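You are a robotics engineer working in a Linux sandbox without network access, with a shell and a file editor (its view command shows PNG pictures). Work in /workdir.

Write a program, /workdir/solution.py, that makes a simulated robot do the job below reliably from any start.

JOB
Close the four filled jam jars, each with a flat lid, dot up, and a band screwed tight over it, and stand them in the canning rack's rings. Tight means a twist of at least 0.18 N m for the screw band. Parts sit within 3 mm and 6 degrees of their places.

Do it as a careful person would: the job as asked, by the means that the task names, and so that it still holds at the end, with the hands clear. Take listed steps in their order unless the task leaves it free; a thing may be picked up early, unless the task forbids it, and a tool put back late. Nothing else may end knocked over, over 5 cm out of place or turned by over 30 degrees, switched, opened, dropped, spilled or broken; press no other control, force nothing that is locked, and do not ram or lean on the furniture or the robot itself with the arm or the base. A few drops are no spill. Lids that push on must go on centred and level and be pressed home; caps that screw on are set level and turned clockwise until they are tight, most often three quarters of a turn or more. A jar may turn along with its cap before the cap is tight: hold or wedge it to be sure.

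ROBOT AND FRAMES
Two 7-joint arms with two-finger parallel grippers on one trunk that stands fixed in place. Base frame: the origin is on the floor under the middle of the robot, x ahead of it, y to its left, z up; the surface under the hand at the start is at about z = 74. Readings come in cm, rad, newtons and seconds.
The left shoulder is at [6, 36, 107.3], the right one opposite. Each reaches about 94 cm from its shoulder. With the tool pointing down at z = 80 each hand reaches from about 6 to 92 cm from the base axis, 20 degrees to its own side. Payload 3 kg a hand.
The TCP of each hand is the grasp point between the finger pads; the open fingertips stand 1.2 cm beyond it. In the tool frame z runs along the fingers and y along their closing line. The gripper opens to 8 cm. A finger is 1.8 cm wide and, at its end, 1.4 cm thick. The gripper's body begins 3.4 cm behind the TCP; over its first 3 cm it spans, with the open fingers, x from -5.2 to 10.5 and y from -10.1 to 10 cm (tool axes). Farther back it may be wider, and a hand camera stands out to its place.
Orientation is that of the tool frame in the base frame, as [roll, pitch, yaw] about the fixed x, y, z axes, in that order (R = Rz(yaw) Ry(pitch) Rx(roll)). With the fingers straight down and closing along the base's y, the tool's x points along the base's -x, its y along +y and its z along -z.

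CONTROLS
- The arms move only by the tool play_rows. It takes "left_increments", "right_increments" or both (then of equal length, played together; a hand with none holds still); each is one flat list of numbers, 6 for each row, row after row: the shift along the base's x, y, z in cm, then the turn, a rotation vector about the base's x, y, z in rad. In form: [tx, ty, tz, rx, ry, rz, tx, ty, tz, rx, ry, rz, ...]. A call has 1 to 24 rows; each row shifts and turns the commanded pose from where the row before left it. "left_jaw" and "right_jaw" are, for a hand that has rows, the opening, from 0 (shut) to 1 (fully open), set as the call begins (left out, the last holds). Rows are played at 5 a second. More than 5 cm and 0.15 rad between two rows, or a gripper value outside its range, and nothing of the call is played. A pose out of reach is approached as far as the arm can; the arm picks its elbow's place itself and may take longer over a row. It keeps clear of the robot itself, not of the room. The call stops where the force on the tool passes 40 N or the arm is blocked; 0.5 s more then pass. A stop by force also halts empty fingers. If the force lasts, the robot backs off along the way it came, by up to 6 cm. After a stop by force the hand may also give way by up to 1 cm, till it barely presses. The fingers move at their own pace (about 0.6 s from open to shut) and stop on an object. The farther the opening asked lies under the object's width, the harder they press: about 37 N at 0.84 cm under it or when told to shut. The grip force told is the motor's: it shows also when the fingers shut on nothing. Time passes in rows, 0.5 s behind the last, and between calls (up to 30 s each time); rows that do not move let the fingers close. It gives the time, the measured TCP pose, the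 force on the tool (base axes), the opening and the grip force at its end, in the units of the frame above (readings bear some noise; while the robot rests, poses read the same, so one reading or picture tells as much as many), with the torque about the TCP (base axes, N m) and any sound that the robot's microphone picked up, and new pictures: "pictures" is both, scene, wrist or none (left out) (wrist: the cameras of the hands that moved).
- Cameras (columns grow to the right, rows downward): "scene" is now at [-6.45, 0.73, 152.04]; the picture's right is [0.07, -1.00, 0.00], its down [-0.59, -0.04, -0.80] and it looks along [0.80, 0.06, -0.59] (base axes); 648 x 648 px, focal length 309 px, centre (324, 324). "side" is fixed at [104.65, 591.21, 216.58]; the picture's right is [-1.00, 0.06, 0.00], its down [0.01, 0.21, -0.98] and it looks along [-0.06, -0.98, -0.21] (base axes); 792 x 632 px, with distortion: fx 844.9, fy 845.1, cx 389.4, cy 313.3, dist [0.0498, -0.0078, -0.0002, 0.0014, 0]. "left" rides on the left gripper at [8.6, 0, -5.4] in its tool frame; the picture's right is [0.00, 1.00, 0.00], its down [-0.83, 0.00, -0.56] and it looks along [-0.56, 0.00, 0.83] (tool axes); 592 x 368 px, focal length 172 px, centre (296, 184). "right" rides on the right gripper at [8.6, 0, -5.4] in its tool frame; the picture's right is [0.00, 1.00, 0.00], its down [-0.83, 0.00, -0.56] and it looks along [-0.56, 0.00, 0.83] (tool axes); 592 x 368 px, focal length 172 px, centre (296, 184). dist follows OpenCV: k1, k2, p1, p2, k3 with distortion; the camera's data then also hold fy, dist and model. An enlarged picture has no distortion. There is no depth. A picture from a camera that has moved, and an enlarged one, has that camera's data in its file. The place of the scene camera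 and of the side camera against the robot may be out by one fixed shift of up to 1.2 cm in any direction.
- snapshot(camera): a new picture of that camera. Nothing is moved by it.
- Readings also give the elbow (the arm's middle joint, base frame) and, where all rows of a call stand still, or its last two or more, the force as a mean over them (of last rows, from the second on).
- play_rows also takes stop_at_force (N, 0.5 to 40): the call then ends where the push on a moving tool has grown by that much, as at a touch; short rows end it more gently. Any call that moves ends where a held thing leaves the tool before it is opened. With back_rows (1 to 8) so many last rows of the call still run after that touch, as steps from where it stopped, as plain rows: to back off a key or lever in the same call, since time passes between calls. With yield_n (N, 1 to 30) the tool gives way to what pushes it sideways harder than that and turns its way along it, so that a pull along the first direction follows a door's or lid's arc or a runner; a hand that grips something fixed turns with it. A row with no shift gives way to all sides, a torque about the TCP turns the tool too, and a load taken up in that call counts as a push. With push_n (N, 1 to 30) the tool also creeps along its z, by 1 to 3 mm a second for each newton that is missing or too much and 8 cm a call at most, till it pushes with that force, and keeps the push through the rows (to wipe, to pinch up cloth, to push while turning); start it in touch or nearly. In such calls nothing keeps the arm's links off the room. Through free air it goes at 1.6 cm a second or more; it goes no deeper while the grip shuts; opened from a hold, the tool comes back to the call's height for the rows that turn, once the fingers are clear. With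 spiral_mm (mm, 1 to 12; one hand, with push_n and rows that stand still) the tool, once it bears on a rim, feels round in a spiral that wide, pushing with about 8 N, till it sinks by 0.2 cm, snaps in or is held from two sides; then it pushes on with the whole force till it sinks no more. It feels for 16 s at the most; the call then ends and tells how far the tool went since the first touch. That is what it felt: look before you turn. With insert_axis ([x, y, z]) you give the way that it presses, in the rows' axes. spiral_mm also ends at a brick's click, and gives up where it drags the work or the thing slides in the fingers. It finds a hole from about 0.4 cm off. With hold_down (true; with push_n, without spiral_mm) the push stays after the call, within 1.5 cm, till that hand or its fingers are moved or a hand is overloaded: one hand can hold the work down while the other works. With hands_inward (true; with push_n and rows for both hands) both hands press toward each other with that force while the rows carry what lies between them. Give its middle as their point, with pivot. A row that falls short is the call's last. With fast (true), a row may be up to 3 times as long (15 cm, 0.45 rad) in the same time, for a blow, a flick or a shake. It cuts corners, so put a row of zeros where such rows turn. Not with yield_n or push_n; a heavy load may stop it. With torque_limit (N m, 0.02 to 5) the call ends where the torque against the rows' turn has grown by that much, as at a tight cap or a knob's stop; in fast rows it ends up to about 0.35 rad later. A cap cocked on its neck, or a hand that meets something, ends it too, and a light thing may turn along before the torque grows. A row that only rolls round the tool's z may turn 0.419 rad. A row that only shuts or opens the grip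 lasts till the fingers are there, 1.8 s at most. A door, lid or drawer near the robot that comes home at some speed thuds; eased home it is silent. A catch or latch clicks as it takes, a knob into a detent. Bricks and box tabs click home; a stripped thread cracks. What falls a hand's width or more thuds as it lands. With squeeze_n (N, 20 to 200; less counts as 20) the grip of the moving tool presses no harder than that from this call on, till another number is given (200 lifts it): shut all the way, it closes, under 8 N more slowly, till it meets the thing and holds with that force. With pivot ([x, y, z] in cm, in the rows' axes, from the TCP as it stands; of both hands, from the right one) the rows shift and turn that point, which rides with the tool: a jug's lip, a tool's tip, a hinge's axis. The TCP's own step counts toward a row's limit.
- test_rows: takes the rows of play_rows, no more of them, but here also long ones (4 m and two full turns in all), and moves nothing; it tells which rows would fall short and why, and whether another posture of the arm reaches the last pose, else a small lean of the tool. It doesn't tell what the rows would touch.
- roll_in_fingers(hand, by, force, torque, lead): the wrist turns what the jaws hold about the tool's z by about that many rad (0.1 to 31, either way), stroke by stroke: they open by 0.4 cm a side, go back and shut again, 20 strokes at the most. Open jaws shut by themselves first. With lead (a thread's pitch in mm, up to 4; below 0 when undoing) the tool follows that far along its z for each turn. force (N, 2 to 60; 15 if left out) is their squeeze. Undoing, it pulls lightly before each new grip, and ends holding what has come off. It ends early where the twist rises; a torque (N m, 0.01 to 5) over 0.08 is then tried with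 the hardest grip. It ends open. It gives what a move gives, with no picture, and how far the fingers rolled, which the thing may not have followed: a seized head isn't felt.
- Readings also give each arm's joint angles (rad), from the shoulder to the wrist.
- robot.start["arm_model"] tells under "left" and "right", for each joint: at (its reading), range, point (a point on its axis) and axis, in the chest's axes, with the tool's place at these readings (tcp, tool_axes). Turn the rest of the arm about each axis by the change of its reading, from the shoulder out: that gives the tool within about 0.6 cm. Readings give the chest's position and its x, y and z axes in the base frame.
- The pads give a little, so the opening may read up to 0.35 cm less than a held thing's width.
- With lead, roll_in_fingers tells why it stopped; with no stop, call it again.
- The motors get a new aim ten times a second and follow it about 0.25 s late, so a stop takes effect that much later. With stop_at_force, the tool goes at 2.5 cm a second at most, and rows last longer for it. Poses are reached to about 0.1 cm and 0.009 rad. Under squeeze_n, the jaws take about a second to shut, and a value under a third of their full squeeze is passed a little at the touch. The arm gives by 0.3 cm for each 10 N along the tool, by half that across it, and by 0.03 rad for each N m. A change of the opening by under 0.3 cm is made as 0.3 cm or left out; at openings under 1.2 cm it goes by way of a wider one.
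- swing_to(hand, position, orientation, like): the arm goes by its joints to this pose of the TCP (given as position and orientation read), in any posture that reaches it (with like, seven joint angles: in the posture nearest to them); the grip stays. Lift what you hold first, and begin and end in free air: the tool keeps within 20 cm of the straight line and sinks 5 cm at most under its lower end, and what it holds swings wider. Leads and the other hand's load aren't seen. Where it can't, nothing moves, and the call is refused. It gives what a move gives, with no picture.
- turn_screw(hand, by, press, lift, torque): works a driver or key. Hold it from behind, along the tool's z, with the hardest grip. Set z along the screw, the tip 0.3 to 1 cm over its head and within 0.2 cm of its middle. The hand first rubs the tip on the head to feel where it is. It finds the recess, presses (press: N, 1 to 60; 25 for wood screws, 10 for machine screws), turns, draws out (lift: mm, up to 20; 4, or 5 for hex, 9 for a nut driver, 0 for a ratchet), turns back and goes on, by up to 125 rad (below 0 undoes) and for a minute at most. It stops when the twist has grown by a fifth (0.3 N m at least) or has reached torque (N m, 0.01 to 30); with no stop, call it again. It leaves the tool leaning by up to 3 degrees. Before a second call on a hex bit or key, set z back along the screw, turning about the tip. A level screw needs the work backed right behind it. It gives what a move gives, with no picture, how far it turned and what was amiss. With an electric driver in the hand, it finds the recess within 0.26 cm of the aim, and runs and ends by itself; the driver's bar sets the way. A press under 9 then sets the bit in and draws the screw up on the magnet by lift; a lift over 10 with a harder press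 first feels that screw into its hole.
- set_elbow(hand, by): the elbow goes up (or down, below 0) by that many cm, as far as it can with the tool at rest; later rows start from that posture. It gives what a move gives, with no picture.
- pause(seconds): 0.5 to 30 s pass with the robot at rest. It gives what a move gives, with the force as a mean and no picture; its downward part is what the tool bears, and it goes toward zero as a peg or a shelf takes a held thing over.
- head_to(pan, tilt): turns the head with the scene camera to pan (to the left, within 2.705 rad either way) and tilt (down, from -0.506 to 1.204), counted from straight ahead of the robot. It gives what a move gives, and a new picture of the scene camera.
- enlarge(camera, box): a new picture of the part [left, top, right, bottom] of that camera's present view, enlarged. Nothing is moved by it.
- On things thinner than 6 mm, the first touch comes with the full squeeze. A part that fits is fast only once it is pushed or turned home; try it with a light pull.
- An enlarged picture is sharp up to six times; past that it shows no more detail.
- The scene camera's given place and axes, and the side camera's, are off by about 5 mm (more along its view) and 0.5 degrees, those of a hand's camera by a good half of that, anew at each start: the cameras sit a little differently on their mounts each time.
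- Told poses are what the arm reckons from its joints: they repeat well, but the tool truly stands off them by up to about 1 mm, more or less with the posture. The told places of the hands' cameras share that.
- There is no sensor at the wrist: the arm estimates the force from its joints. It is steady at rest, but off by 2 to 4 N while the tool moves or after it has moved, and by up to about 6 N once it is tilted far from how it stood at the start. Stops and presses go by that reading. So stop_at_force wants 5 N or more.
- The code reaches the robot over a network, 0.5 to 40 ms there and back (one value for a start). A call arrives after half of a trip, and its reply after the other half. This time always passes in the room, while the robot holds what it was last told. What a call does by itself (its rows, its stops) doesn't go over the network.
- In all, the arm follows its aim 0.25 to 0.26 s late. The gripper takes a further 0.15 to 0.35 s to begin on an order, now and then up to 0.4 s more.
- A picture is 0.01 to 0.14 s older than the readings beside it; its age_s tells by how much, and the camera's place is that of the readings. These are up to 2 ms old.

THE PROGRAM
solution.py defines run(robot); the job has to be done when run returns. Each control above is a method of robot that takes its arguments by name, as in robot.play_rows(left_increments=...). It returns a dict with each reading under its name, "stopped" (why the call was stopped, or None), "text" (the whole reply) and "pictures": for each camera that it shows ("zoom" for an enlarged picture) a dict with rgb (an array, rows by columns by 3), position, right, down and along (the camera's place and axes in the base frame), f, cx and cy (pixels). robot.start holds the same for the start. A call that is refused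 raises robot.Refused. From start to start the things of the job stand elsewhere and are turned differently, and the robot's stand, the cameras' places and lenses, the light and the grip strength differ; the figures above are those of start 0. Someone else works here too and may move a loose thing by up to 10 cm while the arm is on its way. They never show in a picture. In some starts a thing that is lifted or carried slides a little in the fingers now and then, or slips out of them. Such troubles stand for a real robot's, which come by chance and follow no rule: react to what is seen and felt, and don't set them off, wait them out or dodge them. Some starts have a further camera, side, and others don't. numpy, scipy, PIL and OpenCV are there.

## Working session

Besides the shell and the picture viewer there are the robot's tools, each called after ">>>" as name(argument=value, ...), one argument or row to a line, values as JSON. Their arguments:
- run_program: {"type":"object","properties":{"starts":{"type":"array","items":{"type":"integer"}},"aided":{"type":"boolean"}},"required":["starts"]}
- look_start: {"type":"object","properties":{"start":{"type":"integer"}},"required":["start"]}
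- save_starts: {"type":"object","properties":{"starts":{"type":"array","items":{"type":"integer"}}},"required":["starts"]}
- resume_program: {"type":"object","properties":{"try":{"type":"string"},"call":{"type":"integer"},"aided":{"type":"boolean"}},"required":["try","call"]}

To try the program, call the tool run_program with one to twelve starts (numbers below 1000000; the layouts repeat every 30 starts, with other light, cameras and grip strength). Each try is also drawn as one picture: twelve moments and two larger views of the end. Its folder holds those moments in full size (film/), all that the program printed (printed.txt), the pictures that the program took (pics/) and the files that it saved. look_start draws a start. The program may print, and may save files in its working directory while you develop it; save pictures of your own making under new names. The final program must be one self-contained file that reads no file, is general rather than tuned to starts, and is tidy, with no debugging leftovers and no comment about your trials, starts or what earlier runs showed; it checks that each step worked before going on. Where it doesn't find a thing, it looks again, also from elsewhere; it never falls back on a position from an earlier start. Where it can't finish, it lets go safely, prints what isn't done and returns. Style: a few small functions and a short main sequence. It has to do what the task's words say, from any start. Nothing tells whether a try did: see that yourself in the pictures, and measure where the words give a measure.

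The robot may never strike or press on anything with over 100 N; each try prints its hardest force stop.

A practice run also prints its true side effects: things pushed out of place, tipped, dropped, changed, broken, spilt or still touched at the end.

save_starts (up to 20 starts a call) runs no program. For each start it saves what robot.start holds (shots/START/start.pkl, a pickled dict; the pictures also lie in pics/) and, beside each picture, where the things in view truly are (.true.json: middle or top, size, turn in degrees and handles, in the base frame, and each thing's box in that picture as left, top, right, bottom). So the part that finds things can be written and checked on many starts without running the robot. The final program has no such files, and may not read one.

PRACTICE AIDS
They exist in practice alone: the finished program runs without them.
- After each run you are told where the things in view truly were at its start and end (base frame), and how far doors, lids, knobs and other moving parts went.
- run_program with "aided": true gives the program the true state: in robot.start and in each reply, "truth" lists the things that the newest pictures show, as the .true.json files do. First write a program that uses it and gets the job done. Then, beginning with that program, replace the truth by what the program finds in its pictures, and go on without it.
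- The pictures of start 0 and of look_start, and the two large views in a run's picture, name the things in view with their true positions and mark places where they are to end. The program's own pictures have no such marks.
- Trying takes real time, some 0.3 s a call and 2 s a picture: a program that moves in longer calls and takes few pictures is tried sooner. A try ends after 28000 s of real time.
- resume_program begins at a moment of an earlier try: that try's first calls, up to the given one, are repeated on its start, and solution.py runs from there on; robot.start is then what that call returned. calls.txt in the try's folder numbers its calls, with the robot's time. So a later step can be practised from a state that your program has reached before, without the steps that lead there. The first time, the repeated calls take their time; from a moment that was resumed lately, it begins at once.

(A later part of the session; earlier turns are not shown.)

View /workdir/v/a.png

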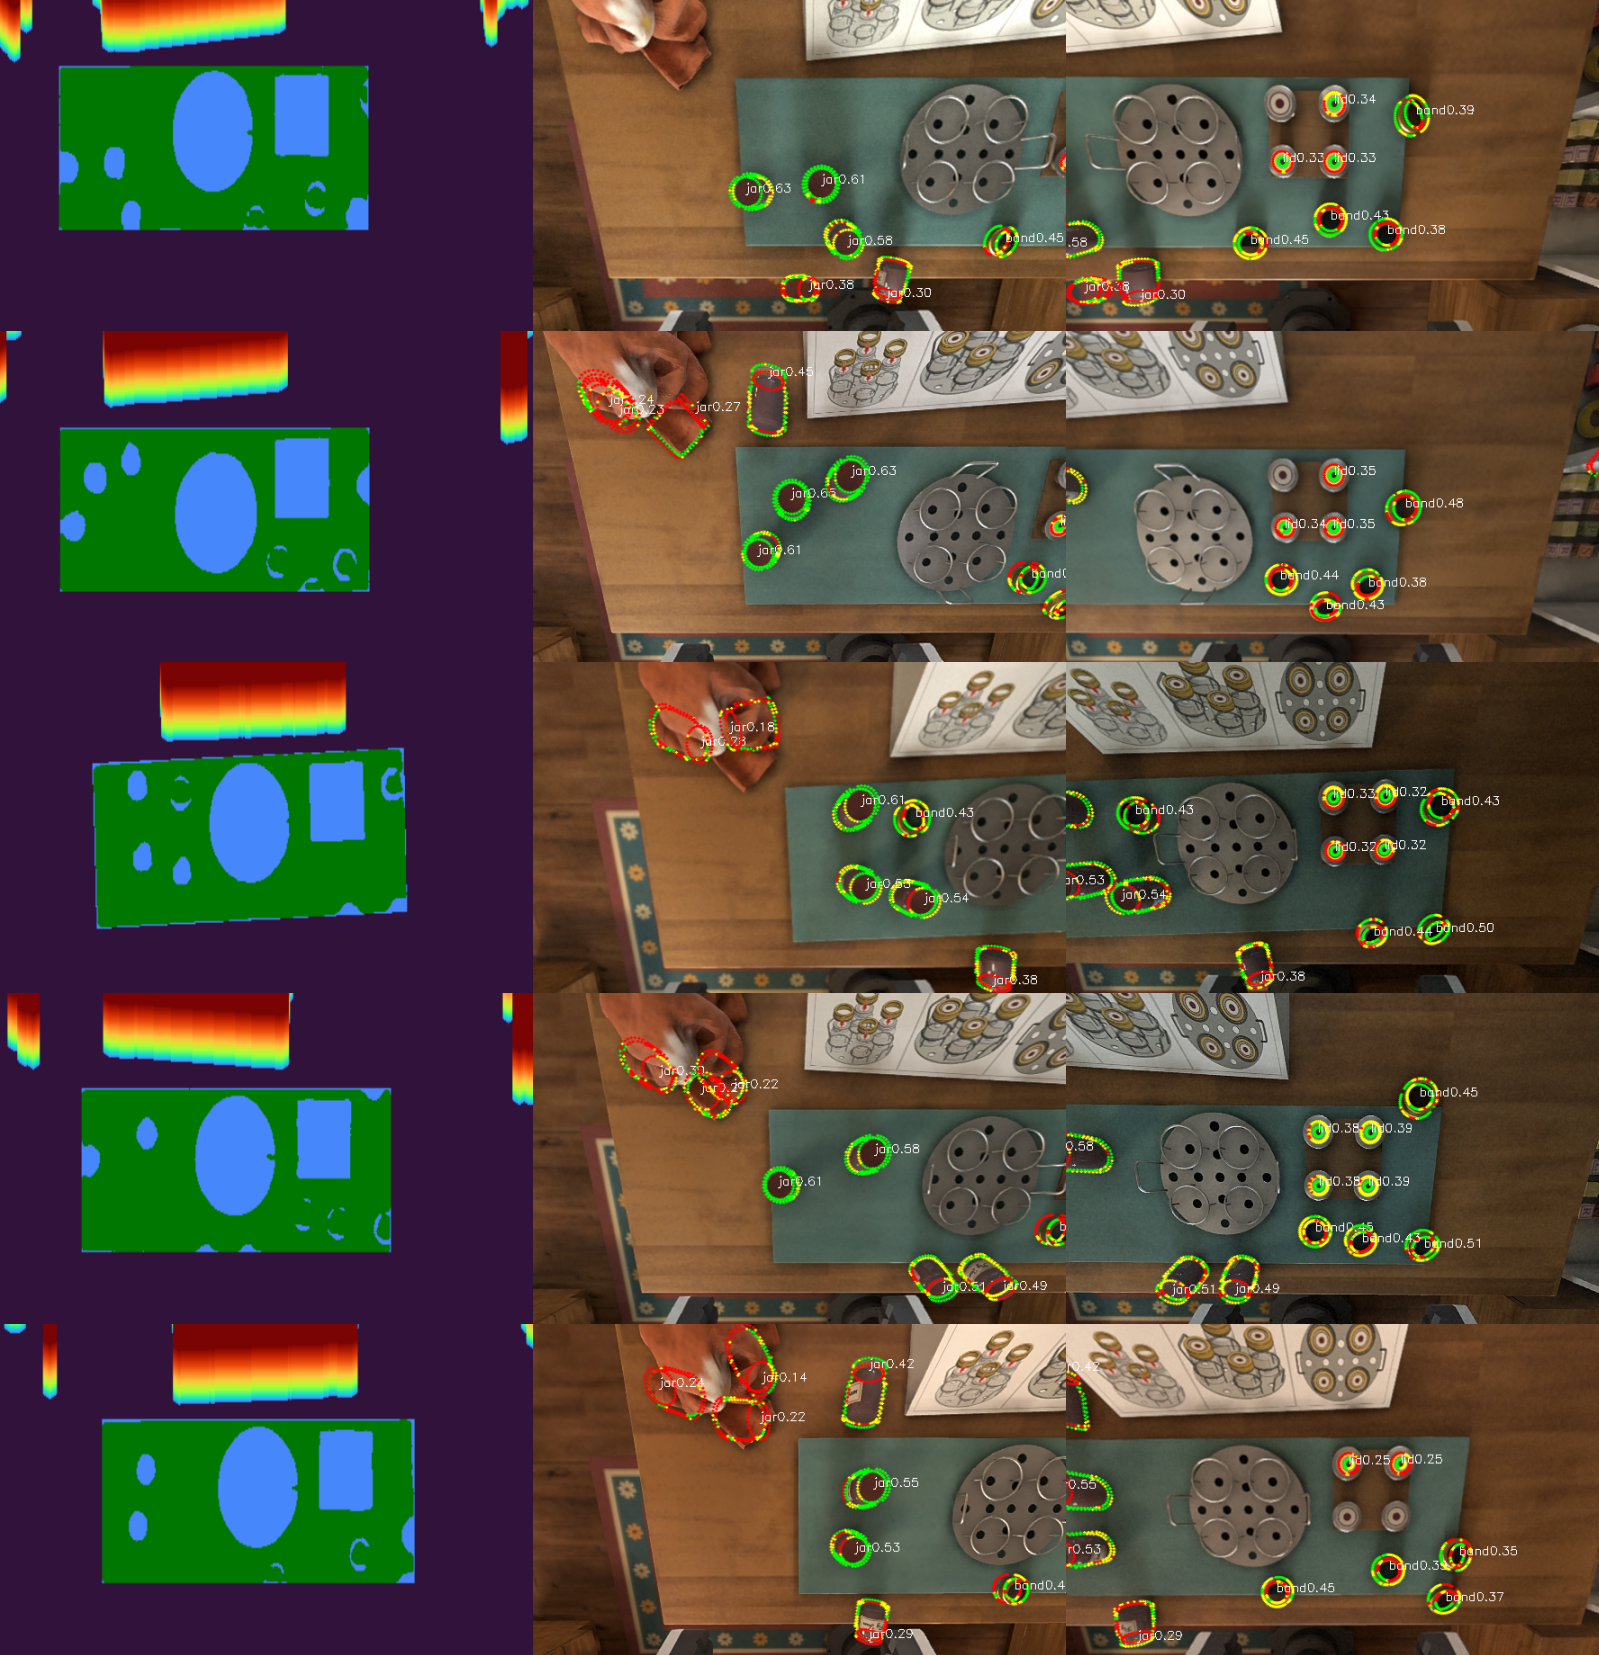

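```bash
cd /workdir && ls && cat src/a_head.py
```

```text
exp
grid.py
handgrid.py
mont.py
pics
runs
shots
show_truth.py
solution.py
src
start0
v
"""Closes four jam jars and stands them in the canning rack.

Each jar is stood on a free spot of the board, gets its lid and its band, is
screwed tight while it is pressed down, and is then carried to a ring. All
places come from the hand cameras. Lengths are in cm, angles in rad.
"""
from dataclasses import dataclass, replace

import cv2
import numpy as np
from scipy.optimize import least_squares
from scipy.spatial.transform import Rotation

UP = np.array([0.0, 0.0, 1.0])
DOWN = np.diag([-1.0, 1.0, -1.0])
TABLE = 74.0
BOARD = TABLE + 0.8
PLATE = BOARD + 0.7

# Half sections as (radius, height), counted from the middle of the top face.
SECTION = {
    "jar": [(2.32, 0.0), (2.32, -1.3), (2.7, -2.0), (2.7, -6.5), (2.33, -6.8)],
    "lid": [(2.35, 0.0), (2.35, -0.45)],
    "band": [(2.52, 0.0), (2.67, -0.16), (2.69, -1.42)],
}
JAM = [(2.1, -0.68), (2.1, -1.3), (2.46, -2.1), (2.46, -5.7), (2.3, -6.33)]
BORE = [(1.955, 0.0), (1.955, -0.15), (2.53, -1.42)]
RINGS = np.array([(x, y, 0.0) for x in (-4.41, 4.41) for y in (-4.41, 4.41)])
HOLES = np.vstack([RINGS, [(0, 0, 0)]] + [[(d, 0, 0), (0, d, 0)] for d in (-7.82, -3.61, 3.61, 7.82)])
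HANDLES = np.array([(x, y, 3.9) for x in (-10.7, 10.7) for y in np.linspace(-1.8, 1.8, 7)])

# The part of the table that is mapped, seen from above.
CELL = 0.25
GRID = np.stack(np.meshgrid(np.arange(48, 102, CELL), np.arange(-62, 62, CELL), 0, indexing="ij"), -1)[:, :, 0]

RANDOM = np.random.default_rng(0)


class Trouble(Exception):
    """A step did not work out; the table has to be looked at anew."""


# ------------------------------------------------------------------ geometry

def unit(vectors):
    return vectors / np.maximum(np.linalg.norm(vectors, axis=-1, keepdims=True), 1e-9)


def turn(vector):
    return Rotation.from_rotvec(vector).as_matrix()


def tipping(start, end):
    """The shortest turn, as a rotation vector, that takes one direction to another."""
    hinge = np.cross(start, end)
    return unit(hinge) * np.arctan2(np.linalg.norm(hinge, axis=-1), end @ start)[..., None]


def spokes(count):
    angle = np.arange(count) * 2 * np.pi / count
    return np.stack([np.cos(angle), np.sin(angle), 0 * angle], 1)


def apart(one, other):
    """The distance between places as seen from above."""
    return np.linalg.norm((one - other)[..., :2], axis=-1)


@dataclass(eq=False)
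class Thing:
    """A part, given by the middle of its top face and its own axes."""
    kind: str
    top: np.ndarray
    frame: np.ndarray
    match: float = 0.0

    @property
    def axis(self):
        return self.frame[:, 2]

    @property
    def tilt(self):
        return np.arccos(np.clip(self.axis[2], -1, 1))

    @property
    def middle(self):
        return self.top - 3.4 * self.axis * (self.kind == "jar")

    def at(self, points):
        return self.top + np.asarray(points) @ self.frame.T


def level(kind, top, axis=UP):
    return Thing(kind, np.array(top, float), turn(tipping(UP, axis)))
```

```bash
cd /workdir && cat src/b_vision.py
```

```text
# -------------------------------------------------------------------- seeing

class View:
    """A hand camera's picture as three tints that are nought on the board.

    The tints are light, red and purple. The table has no purple either, glass
    and jam have much of it, and gold has less than none.
    """

    def __init__(self, shot, arm):
        self.arm = arm
        self.origin = np.array(shot["position"])
        self.axes = np.array([shot["right"], shot["down"], shot["along"]]).T
        self.focus = shot["f"]
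        self.centre = np.array([shot["cx"], shot["cy"]]) - 0.5
        self.logs = np.log(cv2.GaussianBlur(np.float32(shot["rgb"]), (0, 0), 0.8) + 4)

    def balance(self):
        """The colour of the board, which is the greenest large patch in view."""
        red = self.logs[..., 0] - self.logs[..., 1]
        return np.median(self.logs[red < np.percentile(red, 8) + 0.1], axis=0)

    def pixels(self, points, mount=None):
        mount = self.arm.mount if mount is None else mount
        ray = (points - self.origin) @ self.axes - mount[..., :3]
        ray = ray - np.cross(mount[..., 3:], ray)
        return ray[..., :2] / np.maximum(ray[..., 2:], 0.1) * self.focus + self.centre

    def shows(self, point):
        pixel = self.pixels(point)
        return (pixel > 5).all() and (pixel < np.subtract(self.logs.shape[1::-1], 5)).all()

    def tints(self, points, mount=None):
        """The tints at a grid of places; not a number where it is out of view."""
        where = np.float32(self.pixels(points, mount))
        logs = cv2.remap(self.logs, where, None, cv2.INTER_LINEAR, borderValue=[np.nan] * 3)
        return (logs - self.arm.green) @ [[0, 1, 0.77], [1, -1, -1.77], [0, 0, 1]]


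def edge(section, eye, tint, count=32, hole=False, centre=(0, 0, 0)):
    """Points, outward normals and tint steps of the line where a round shape is seen to end."""
    section = np.array(section)
    if not hole:
        section = np.vstack([section, section * [-1, 1]])
    radial = spokes(count)
    eye = eye - centre
    eyes = np.stack([radial @ eye, np.full(count, eye[2])], 1)
    rays = unit(section - eyes[:, None])
    ahead = unit([0, section[:, 1].mean()] - eyes)[:, None]
    aside = ahead[..., 0] * rays[..., 1] - ahead[..., 1] * rays[..., 0]
    pick = aside.argmin(1) if hole else aside.argmax(1)
    ray = rays[np.arange(count), pick]
    points = centre + radial * section[pick, :1] + UP * section[pick, 1:]
    return points, UP * ray[:, :1] - radial * ray[:, 1:], np.tile(tint, (count, 1))


def flanks(section, eye, tint, count=12):
    """The same for the two straight sides of a tall round shape."""
    radii, heights = np.array(section)[::-1].T
    height = np.tile(np.linspace(heights[0], heights[-1], count), 2)[:, None]
    radius = np.interp(height, heights, radii)
    spread = np.arccos(min(1, radii.max() / np.hypot(*eye[:2])))
    angle = np.arctan2(eye[1], eye[0]) + np.repeat([-spread, spread], count)
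    radial = np.stack([np.cos(angle), np.sin(angle), 0 * angle], 1)
    return radial * radius + UP * height, radial, np.tile(tint, (2 * count, 1)) * np.sin(spread)


def edges_of(kind, eye):
    """All edges by which a kind of part is known, in its own frame."""
    ink, jam, glass, gold, dark = np.array([(-1, 1, 0), (0, 4, 0), (0, 0, 7), (0, 0, -4), (-1.2, 0, 0)])
    if kind == "lid":
        return [edge([(0.648, 0)], eye, ink), edge([(1.353, 0)], eye, -ink), edge([(1.514, 0)], eye, ink)]
    if kind == "band":
        return [edge(SECTION["band"], eye, gold, 64), edge(BORE, eye, -gold, 64, hole=True)]
    if kind == "jar":
        facing = np.clip(3 * unit(eye)[2] - 0.6, 0, 1)
        outlines = [line(shape, eye, glass) for line in (edge, flanks) for shape in (SECTION["jar"], JAM)]
        return outlines + [edge(JAM[:1], eye, jam * facing)]
    centres, count = (HOLES, 12) if kind == "rack" else (np.zeros((1, 3)), 32)
    return [edge([(0.755, 0), (0.755, -0.15)], eye, dark, count, True, centre) for centre in centres]


def matcher(thing, views, gap):
    """A function that tells how well the pictures show the thing's edges, from -1 to 1.

    It takes rows of changes: a shift and a turn of the thing, then optionally
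    a shift and a turn of the camera on its mount.
    """
    probes = []
    for view in views:
        eye = (view.origin - thing.top) @ thing.frame
        points, normals, steps = map(np.vstack, zip(*edges_of(thing.kind, eye)))
        width = max(gap, np.linalg.norm(eye) / view.focus)
        pairs = np.vstack([points - width * normals, points + width * normals])
        probes.append((view, pairs @ thing.frame.T, steps))

    def match(changes):
        turns = turn(changes[:, 3:6]).transpose(0, 2, 1)
        total, count = 0, 0
        for view, pairs, steps in probes:
            mount = view.arm.mount + changes[:, None, 6:] if changes.shape[1] > 6 else None
            places = thing.top + changes[:, None, :3] + pairs @ turns
            inside, outside = np.split(view.tints(places, mount), 2, axis=1)
            contrast = np.tanh(((inside - outside) * steps).sum(2))
            total, count = total + np.nansum(contrast, 1), count + len(steps)
        return total / count
    return match


def climb(score, spread, rounds, tries=120):
    """Cross-entropy search for the change with the best score; also tells how sure it is."""
    best, scatter = np.zeros(len(spread)), np.diag(np.square(spread))
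    for number in range(rounds):
        guesses = RANDOM.multivariate_normal(best, scatter, tries * (1 if number else 4))
        good = guesses[np.argsort(-score(guesses))[:tries // 6]]
        scatter = 0.4 * scatter + 0.6 * (good - best).T @ (good - best) / len(good)
        best = good.mean(0)
    return best


def shifted(thing, change, match=0.0):
    return Thing(thing.kind, thing.top + change[:3], turn(change[3:6]) @ thing.frame, match)


def fit(thing, views, spread, stages=(0.3, 0.1, 0.03), rounds=14):
    """The thing moved to where the pictures show it best; spread is how far it may be off."""
    for gap in stages:
        match = matcher(thing, views, gap)
        change = climb(match, np.multiply(spread, gap / stages[0]), rounds)
        thing = shifted(thing, change)
    return replace(thing, match=matcher(thing, views, 0.12)(np.zeros((1, 6)))[0])


def calibrate(arm, rack, views):
    """Finds how the camera truly sits on the hand, from several views of the rack's holes."""
    for spread in 0.5, 0.2:
        fits = [fit(rack, [view], np.multiply(spread, [1, 1, 1, 0.02, 0.02, 0.05]), rounds=20) for view in views]
        seen = [view.pixels(found.at(HOLES)) for view, found in zip(views, fits)]

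        def misfit(guess):
            holes = shifted(rack, np.r_[guess[6:8], 0, 0, 0, guess[8]]).at(HOLES)
            misses = [view.pixels(holes, guess[:6]) - pixels for view, pixels in zip(views, seen)]
            return np.r_[np.ravel(misses), guess[:3] / 0.3, guess[3:6] / 0.005]
        solution = least_squares(misfit, np.zeros(9), loss="soft_l1")
        arm.mount = solution.x[:6]
        rack = shifted(rack, np.r_[solution.x[6:8], 0, 0, 0, solution.x[8]])
    return rack, np.abs(solution.fun).mean()


# -------------------------------------------------------------------- survey

def from_above(views, height):
    """The three tints on a level plane over the table, each as a stack of one map for each view."""
    return np.moveaxis([view.tints(GRID + height * UP) for view in views], -1, 0)


def share(holds, tint):
    """For each place, the share of the views that show it in which something holds."""
    return np.float32(holds.sum(0) / np.maximum(np.isfinite(tint).sum(0), 1))


def blur(image, width):
    return cv2.GaussianBlur(np.float32(image), (0, 0), width / CELL)


def disc(radius):
    return cv2.getStructuringElement(cv2.MORPH_ELLIPSE, (2 * round(radius / CELL) + 1,) * 2)


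def peaks(image, least, height):
    """The places where a map has its highest tops."""
    tops = (image >= cv2.dilate(image, disc(2.0))) & (image > least)
    return GRID[tops][np.argsort(-image[tops])[:12]] + height * UP


def best_apart(things, least, room):
    """The things that match well, leaving out each that is in the room of a better one."""
    kept = []
    for thing in sorted(things, key=lambda thing: -thing.match):
        if thing.match > least and all(np.linalg.norm(thing.middle - other.middle) > room for other in kept):
            kept.append(thing)
    return kept


def fit_seen(thing, views, spread, stages=(0.4, 0.2)):
    views = [view for view in views if view.shows(thing.middle)]
    return fit(thing, views, spread, stages, rounds=10) if len(views) > 1 else thing


def find_rack(views):
    """The rack by the pattern of its holes, with its x axis toward a handle."""
    light = from_above(views, PLATE)[0]
    dark = share(light < -0.7, light)
    dark = blur(dark, 0.4) - blur(dark, 1.2)
    guesses = []
    for yaw in np.arange(0, np.pi / 2, 0.06):
        pattern = np.zeros((81, 81), np.float32)
        pattern[tuple(np.round(HOLES @ turn(yaw * UP).T / CELL + 40).astype(int).T[:2])] = 1
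        fitness = cv2.filter2D(dark, -1, pattern)
        top = GRID.reshape(-1, 3)[fitness.argmax()] + PLATE * UP
        guesses.append(Thing("rack", top, turn(yaw * UP), fitness.max()))
    rack = fit_seen(max(guesses, key=lambda guess: guess.match), views, [0.3, 0.3, 0, 0, 0, 0.03])

    def wire(rack):
        lines = rack.at(np.array([HANDLES, HANDLES * [1.07, 1, 1], HANDLES * [0.93, 1, 1]]))
        light = np.array([view.tints(lines)[..., 0] for view in views])
        return np.nansum(light[:, 0] - light[:, 1:].max(1))
    return max(rack, replace(rack, frame=rack.frame @ turn(np.pi / 2 * UP)), key=wire)


def find_ground(views):
    """Maps of where the board is bare and of how high the board and the clutter behind it stand."""
    _, red, purple = from_above(views, BOARD)
    green = blur(share((red < 0.14) & (purple < 0.14), red) > 0, 0.25) > 0.6
    _, labels, sizes, _ = cv2.connectedComponentsWithStats(np.uint8(green))
    bare = labels == 1 + sizes[1:, cv2.CC_STAT_AREA].argmax()
    corners = cv2.boxPoints(cv2.minAreaRect(cv2.findNonZero(np.uint8(bare))))
    board = cv2.fillConvexPoly(np.zeros(bare.shape, np.uint8), np.int32(corners.round()), 1) > 0
    light, red, purple = from_above(views, TABLE)
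    clutter = share(((purple > 0.12) & (red < 0.45) & (light > -0.3)) | (red > 0.92), red) > 0.8
    clutter[:int(corners[:, 1].max()) - 8] = False
    clutter = cv2.morphologyEx(np.uint8(clutter & ~board), cv2.MORPH_OPEN, disc(0.5))
    behind = np.maximum.accumulate(cv2.dilate(clutter, disc(0.75)), axis=0)
    rise = np.minimum(3 * CELL * np.cumsum(behind, axis=0), 27)
    return bare, np.where(board, BOARD, TABLE + rise)


def find_lids(views):
    lids = []
    for height in BOARD + np.array([0.2, 2.0, 7.4]):
        purple = from_above(views, height)[2]
        dots = share(purple > 0.5, purple)
        for top in peaks(blur(dots, 0.35) - blur(dots, 1.0), 0.2, height):
            lids.append(fit_seen(level("lid", top), views, [0.2, 0.2, 0.3, 0.03, 0.03, 0], (0.3, 0.15)))
    return best_apart(lids, 0.25, 2.0)


def find_bands(views):
    bands = []
    for height in BOARD + np.array([1.2, 7.6]):
        purple = from_above(views, height)[2]
        gold = share(purple < -0.18, purple)
        for top in peaks(blur(gold, 1.8) - blur(gold, 0.8) / 2, 0.15, height):
            bands.append(fit_seen(level("band", top), views, [0.5, 0.5, 0.3, 0.1, 0.1, 0]))
    return best_apart(bands, 0.3, 2.0)


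def find_jars(views):
    """Jars that stand, lean or lie."""
    height = BOARD + 2.8
    _, red, purple = from_above(views, height)
    jars = []
    for middle in peaks(blur(share((purple > 0.3) & (red < 0.95), red), 1.5), 0.3, height):
        guesses = [level("jar", middle + 4 * UP)]
        guesses += [level("jar", middle + 3.4 * axis - 0.5 * UP, axis) for axis in spokes(8)]
        spread = [0.8, 0.8, 0.3, 0.2, 0.2, 0.2]
        guesses = [fit_seen(guess, views, spread, (0.5,)) for guess in guesses]
        for guess in sorted(guesses, key=lambda guess: -guess.match)[:3]:
            jars.append(fit_seen(guess, views, np.multiply(spread, 0.5), (0.3, 0.15)))
    return best_apart(jars, 0.12, 4.5)
```

```bash
cd /workdir && cat src/c_arm.py && cat exp/c2.py && cat exp/off.py && cat exp/t5.py
```

```text
# -------------------------------------------------------------------- moving

def block(xs, ys, zs):
    """Points about 1 cm apart on the faces of a box."""
    lines = [np.linspace(low, high, int(high - low) + 2) for low, high in (xs, ys, zs)]
    grid = np.stack(np.meshgrid(*lines), -1).reshape(-1, 3)
    return grid[((grid == grid.min(0)) | (grid == grid.max(0))).any(1)]


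# The hand in its tool frame: palm (two steps), box on its back, camera and wrist.
HAND = np.vstack([block((-2.4, 2.4), (-10.1, 10.1), (-4.3, -3.4)),
                  block((-3.2, 3.2), (-10.1, 10.1), (-6.3, -5.4)),
                  block((-5.2, -3.2), (-2.2, 2.2), (-8.5, -4.5)),
                  block((6.5, 11.0), (-2.2, 2.2), (-9.0, -4.5))]
                 + [4.5 * spokes(16) - depth * UP for depth in (10, 15)])
FINGER = block((-0.9, 0.9), (0.0, 1.4), (-0.7, 1.2))
CAMERA = np.array([8.6, 0.0, -5.4])
CAMERA_AXES = np.array([[0, -0.827, -0.5624], [1, 0, 0], [0, -0.5624, 0.827]])


def hand_points(opening):
    finger = FINGER + [0, opening / 2, 0]
    return np.vstack([HAND, finger, finger * [1, -1, 1]])


def tool(yaw, lean=0.0):
    """The fingers-down frame, with the camera's side raised by lean, then turned by yaw."""
    return turn(np.multiply.outer(yaw, UP)) @ DOWN @ turn([0, lean, 0])


class Arm:
    """One arm with its gripper and its camera."""

    def __init__(self, robot, side):
        self.robot, self.side = robot, side
        self.sign = 1 if side == "left" else -1
        self.shoulder = np.array([6.0, 36.0 * self.sign, 107.3])
        self.posture = robot.start[side + "_joint angles"]
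        self.mount = np.zeros(6)
        self.green = None
        self.load = None
        self.read(robot.start)

    def read(self, reply):
        self.place = np.array(reply[self.side + "_position"])
        self.frame = Rotation.from_euler("xyz", reply[self.side + "_orientation"]).as_matrix()
        self.width = reply[self.side + "_width"]
        return reply.get("stopped")

    def bearing(self, place):
        offset = place - self.shoulder
        return np.arctan2(offset[..., 1], offset[..., 0])

    def angles(self, place, frame):
        """A frame as its tipping from straight down, and its roll from the middle of the wrist's range."""
        swing = tipping(-UP, frame[..., 2])
        upright = turn(-swing) @ frame @ DOWN
        middle = self.bearing(place) - 0.785 * self.sign
        roll = np.arctan2(upright[..., 1, 0], upright[..., 0, 0]) - middle
        return swing, (roll + np.pi) % (2 * np.pi) - np.pi, middle

    def wrist(self, place, frame):
        """Where the wrist joint is: behind the tool and off its axis toward the shoulder."""
        along = frame[..., 2]
        inward = np.cross(along, np.cross(self.shoulder - place, along))
        return place - 20.7 * along + 8.8 * unit(inward)

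    def spare(self, place, frame):
        """The reach that is left at a pose; below nought where it cannot be taken."""
        stretch = np.linalg.norm(self.wrist(place, frame) - self.shoulder, axis=-1)
        return np.where(abs(self.angles(place, frame)[1]) < 2.6, 71.6 - stretch, -1)

    def path(self, place, frame, shift=4.0, twist=0.14):
        """Poses on the way to another, about so far from each other."""
        ends = []
        for pose in (self.place, self.frame), (place, frame):
            swing, roll, middle = self.angles(*pose)
            ends.append(np.r_[pose[0], swing, roll + middle])
        span = ends[1] - ends[0]
        count = max(np.linalg.norm(span[:3]) / shift, (np.linalg.norm(span[3:6]) + abs(span[6])) / twist)
        steps = np.linspace(*ends, int(count) + 2)
        return steps[:, :3], turn(steps[:, 3:6]) @ tool(steps[:, 6])

    def play(self, rows, opening=None, **options):
        """Plays rows and tells why they were stopped, if they were."""
        if opening is not None:
            options[self.side + "_jaw"] = min(1.0, opening / 8)
        for first in range(0, len(rows), 24):
            options[self.side + "_increments"] = np.ravel(rows[first:first + 24]).tolist()
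            stopped = self.read(self.robot.play_rows(**options))
            if stopped:
                return stopped

    def rows(self, place, frame, shift=4.0):
        places, frames = self.path(place, frame, shift)
        turns = Rotation.from_matrix(frames[1:] @ frames[:-1].transpose(0, 2, 1)).as_rotvec()
        return np.hstack([np.diff(places, axis=0), turns])

    def move(self, place, frame=None, within=0.4, **options):
        """Goes through free air to a pose, correcting until it is so near."""
        frame = self.frame if frame is None else frame
        for _ in range(3):
            stopped = self.play(np.vstack([self.rows(place, frame), np.zeros(6)]), **options)
            if stopped:
                raise Trouble(f"the {self.side} arm was stopped: {stopped}")
            miss = np.linalg.norm(place - self.place) + 2 * np.linalg.norm(frame - self.frame)
            if miss < within:
                return
        if miss > 0.6:
            raise Trouble(f"the {self.side} arm fell short")

    def feel(self, drop, step=0.1):
        """Sinks until the hand meets something; tells whether it did."""
        return bool(self.play(self.rows(self.place - drop * UP, self.frame, step), stop_at_force=7))

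    def jaws(self, opening, **options):
        self.play(np.zeros((5, 6)), opening, **options)

    def view(self, box):
        box = np.clip(box, 0, [592, 368, 592, 368]).astype(int).tolist()
        return View(self.robot.enlarge(camera=self.side, box=box)["pictures"]["zoom"], self)

    def look(self, point, radius):
        """An enlarged picture of what lies round a point."""
        ray = ((point - self.place) @ self.frame - CAMERA) @ CAMERA_AXES
        centre, half = 172 * ray[:2] / ray[2] + [296, 184], 172 * radius / ray[2]
        return self.view(np.r_[centre - half, centre + half])

    def park(self):
        """Rises, draws back to its own side and takes its first posture again."""
        home = np.array([46.0, 38.0 * self.sign, 104.0])
        if np.linalg.norm(self.place - home) > 1:
            self.move(np.r_[self.place[:2], max(self.place[2], 94)])
            self.move(home, DOWN)
            self.read(self.robot.swing_to(hand=self.side, position=home.tolist(),
                                          orientation=[np.pi, 0, np.pi], like=self.posture))

import json
def run(robot):
    arms=[Arm(robot,s) for s in('left','right')]; T=list(robot.start['truth']); rng=np.random.default_rng(int(arms[0].place[0]*100))
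    def tag(*a): json.dump(a,log); log.write('\n'); log.flush()
    log=open('tags.txt','w')
    for a in arms: a.park()
    seen={}
    def note():
        for t in robot.snapshot(camera=a.side).get('truth',[]): seen[t['name'],round(t['centre'][0]),round(t['centre'][1])]=t
    for t in T: seen[t['name'],round(t['centre'][0]),round(t['centre'][1])]=t
    rack=np.array([t for t in T if 'rack' in t['name']][0]['centre'])-[0,0,1.7]
    for a in arms:
        s=a.sign
        for eye,R in (((50,24*s,112),tool(0)),((75,38*s,115),tool(np.pi,.35)),((75,12*s,115),tool(np.pi,.35))):
            a.move(np.array(eye)-R@CAMERA,R); a.view([96,0,496,248]); tag('survey',a.side)
        az=a.bearing(rack)
        for la,lean,roll,dist in ((0,.5,2.9,20),(0,.5,1.3,20),(0,.5,-.3,20),(.5*s,.3,1.5,16)):
            b=az+la; R=turn([np.sin(b)*lean,-np.cos(b)*lean,0])@tool(az-s*roll); a.move(rack-R[:,2]*dist,R); a.look(rack,9.5); tag('rack',a.side)
        if s>0:
          for t in T:
            if 'jam' not in t['name']: continue
            c=np.array(t['centre']); az=a.bearing(c)
            if t['tilt']>60 and c[0]<70: R=tool(np.pi+rng.uniform(-.2,.2),.9)
            elif apart(c,a.shoulder)>76: R=tool(az+np.pi+rng.uniform(0,.3),rng.uniform(.4,.7))
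            else: R=tool(az-s*rng.uniform(-1.5,3.2),rng.uniform(0,.3))
            p=c+[0,0,8]-3*unit(R[:,0]*[1,1,0])
            try:
                a.move(np.r_[a.place[:2],94]); a.move(np.r_[p[:2],94],R); a.move(p,R); a.look(c,5.5); tag('jar',a.side,t['centre'],t['tilt'],t['yaw'])
            except Trouble as e: print(e,p,a.spare(p,R))
        a.park()
    json.dump(list(seen.values()),open('truth.json','w'))
# offline helpers
import json,glob,time,sys,types
exec(open('src/a_head.py').read()); exec(open('src/b_vision.py').read())
np.set_printoptions(precision=3,suppress=True,linewidth=200)
def loadshot(f):
    c={k:(np.array(v) if isinstance(v,list) else v) for k,v in json.load(open(f[:-3]+'json')).items()}; c['rgb']=cv2.imread(f)[...,::-1].copy(); return c
def mkarm(): return types.SimpleNamespace(mount=np.zeros(6),green=None)
def mkview(f,arm):
    s=loadshot(f); v=View(s,arm); v.rgb=s['rgb']; v.f=f; return v
def draw(v,things,scale=1):
    im=cv2.resize(v.rgb,None,fx=scale,fy=scale)[...,::-1].copy()
    for t in things:
        eye=(v.origin-t.top)@t.frame
        P,N,S=map(np.vstack,zip(*edges_of(t.kind,eye))); uv=v.pixels(t.at(P)); 
        d=np.tanh(((v.tints(t.at(P-.12*N)[None])-v.tints(t.at(P+.12*N)[None]))[0]*S).sum(1))
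        for (x,y),c in zip((uv+.5)*scale-.5,d):
            if abs(x)<5000 and abs(y)<5000: cv2.circle(im,(int(x*16),int(y*16)),16,(0,255,0) if c>.5 else (0,255,255) if c>.15 else (0,0,255),-1,cv2.LINE_AA,4)
        x,y=v.pixels(t.top)*scale
        if abs(x)<5000 and abs(y)<5000: cv2.putText(im,f'{t.kind}{t.match:.2f}',(int(x),int(y)),0,.45,(255,255,255))
    return im
def sheet(ims,cols,out='v/a.png',scale=1):
    ims=[cv2.resize(i,None,fx=scale,fy=scale,interpolation=cv2.INTER_AREA) for i in ims]
    ims=ims+[0*ims[0]]*(-len(ims)%cols)
    cv2.imwrite(out,np.vstack([np.hstack(ims[i:i+cols]) for i in range(0,len(ims),cols)]))
import os,pickle
def calib(arm,rack,vs):
    arm.mount=np.zeros(6)
    for gap,k in((.4,1),(.15,.5),(.05,.2)):
        m=matcher(rack,vs,gap); ch=climb(m,k*np.array([.3,.3,0,0,0,.02,.2,.2,.2,.006,.006,.006]),30,180)
        rack=shifted(rack,ch); arm.mount=arm.mount+ch[6:]
    return rack
def loadrun(run):
    fs=sorted(glob.glob(f'runs/{run}/pics/*zoom.png'))
    if os.path.exists(f'runs/{run}/tags.txt'): tags=[json.loads(l) for l in open(f'runs/{run}/tags.txt')]
    else: tags=[json.loads(l[4:]) for l in open(f'runs/{run}/printed.txt') if l.startswith('PIC')]
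    T={}
    for f in sorted(glob.glob(f'shots/{int(run.split("start")[1])%30}/pics/*.true.json')):
        for t in json.load(open(f))['things']: T[(t['name'],tuple(t['centre']))]=t
    T=list(T.values()); rk=[t for t in T if 'rack' in t['name']][0]
    arms={h:mkarm() for h in('left','right')}; V=[mkview(f,arms[t[1]]) for f,t in zip(fs,tags)]
    for v,t in zip(V,tags): v.tag=t
    cache=f'runs/{run}/cal.pkl'; C=pickle.load(open(cache,'rb')) if os.path.exists(cache) else {}
    for h,arm in arms.items():
        arm.green=[v for v in V if v.tag[:2]==['survey',h]][-1].balance()
        if h not in C:
            vs=[v for v in V if v.tag[:2]==['rack',h]]; vs=vs[:3]+vs[-1:]
            r=calib(arm,Thing('rack',np.r_[rk['centre'][:2],PLATE],turn([0,0,np.radians(rk['yaw'])])),vs); C[h]=(arm.mount,r.top-np.r_[rk['centre'][:2],PLATE])
        arm.mount,arm.off=C[h]
    pickle.dump(C,open(cache,'wb'))
    return V,T,arms
RUNS=['013_start40','013_start57']+['014_start%d'%k for k in(36,49,55,44,58)]
exec(open('exp/off.py').read())
NAME={'jar':'jam jar','lid':'jar lid','band':'band'}; HH={'jar':3.4,'lid':.13,'band':.7}
def report(things,T,kind):
    tr=[t for t in T if NAME[kind] in t['name']]; out=[]; used=set()
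    for t in things:
        c=t.top-HH[kind]*t.axis; d=[np.linalg.norm(c-x['centre']) for x in tr]; k=int(np.argmin(d)) if d else 0
        if d and d[k]<2: used.add(k); out.append(f"{t.match:.2f} e{d[k]:.1f} t{np.degrees(t.tilt):.0f}/{tr[k]['tilt']}"+(f" ax{t.axis[0]:+.1f}@{c[0]:.0f}" if t.tilt>1 else ''))
        else: out.append(f'FALSE {t.match:.2f} {c.round()}')
    return ' | '.join(out+[f"MISSED {x['centre']}" for k,x in enumerate(tr) if k not in used])
if __name__=='__main__':
  ims=[]
  for run in RUNS[2:]:
    V,T,arms=loadrun(run); vs=[v for v in V if v.tag[0]=='survey']; M={h:a.mount for h,a in arms.items()}
    for a in arms.values(): a.mount=np.zeros(6)
    t0=time.time(); r=find_rack(vs); rk=[t for t in T if 'rack' in t['name']][0]; print(run,'rack',round(r.match,2),(r.top-rk['centre'])[:2],np.degrees(np.arctan2(r.frame[1,0],r.frame[0,0])).round(),rk['yaw'],round(time.time()-t0,1))
    for h,a in arms.items():
        W=[v for v in V if v.tag[:2]==['rack',h]]; r2,e=calibrate(a,r,W); print('  ',(a.mount*[1,1,1,100,100,100]).round(2),(r2.top-rk['centre'])[:2],round(e,2))
    bare,H=find_ground(vs); al=[]
    for kind,f in(('lid',find_lids),('band',find_bands),('jar',find_jars)):
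        t0=time.time(); th=f(vs); al+=th; print('  ',kind,report(th,T,kind),round(time.time()-t0,1))
    im=cv2.applyColorMap(np.uint8(np.sqrt((H-TABLE)/27)*255),cv2.COLORMAP_TURBO); im[bare]=(0,120,0)
    ims+=[cv2.resize(im[::-1,::-1],(592,368)),draw(vs[1],al),draw(vs[5],al)]
  sheet(ims,3,scale=.9)
```

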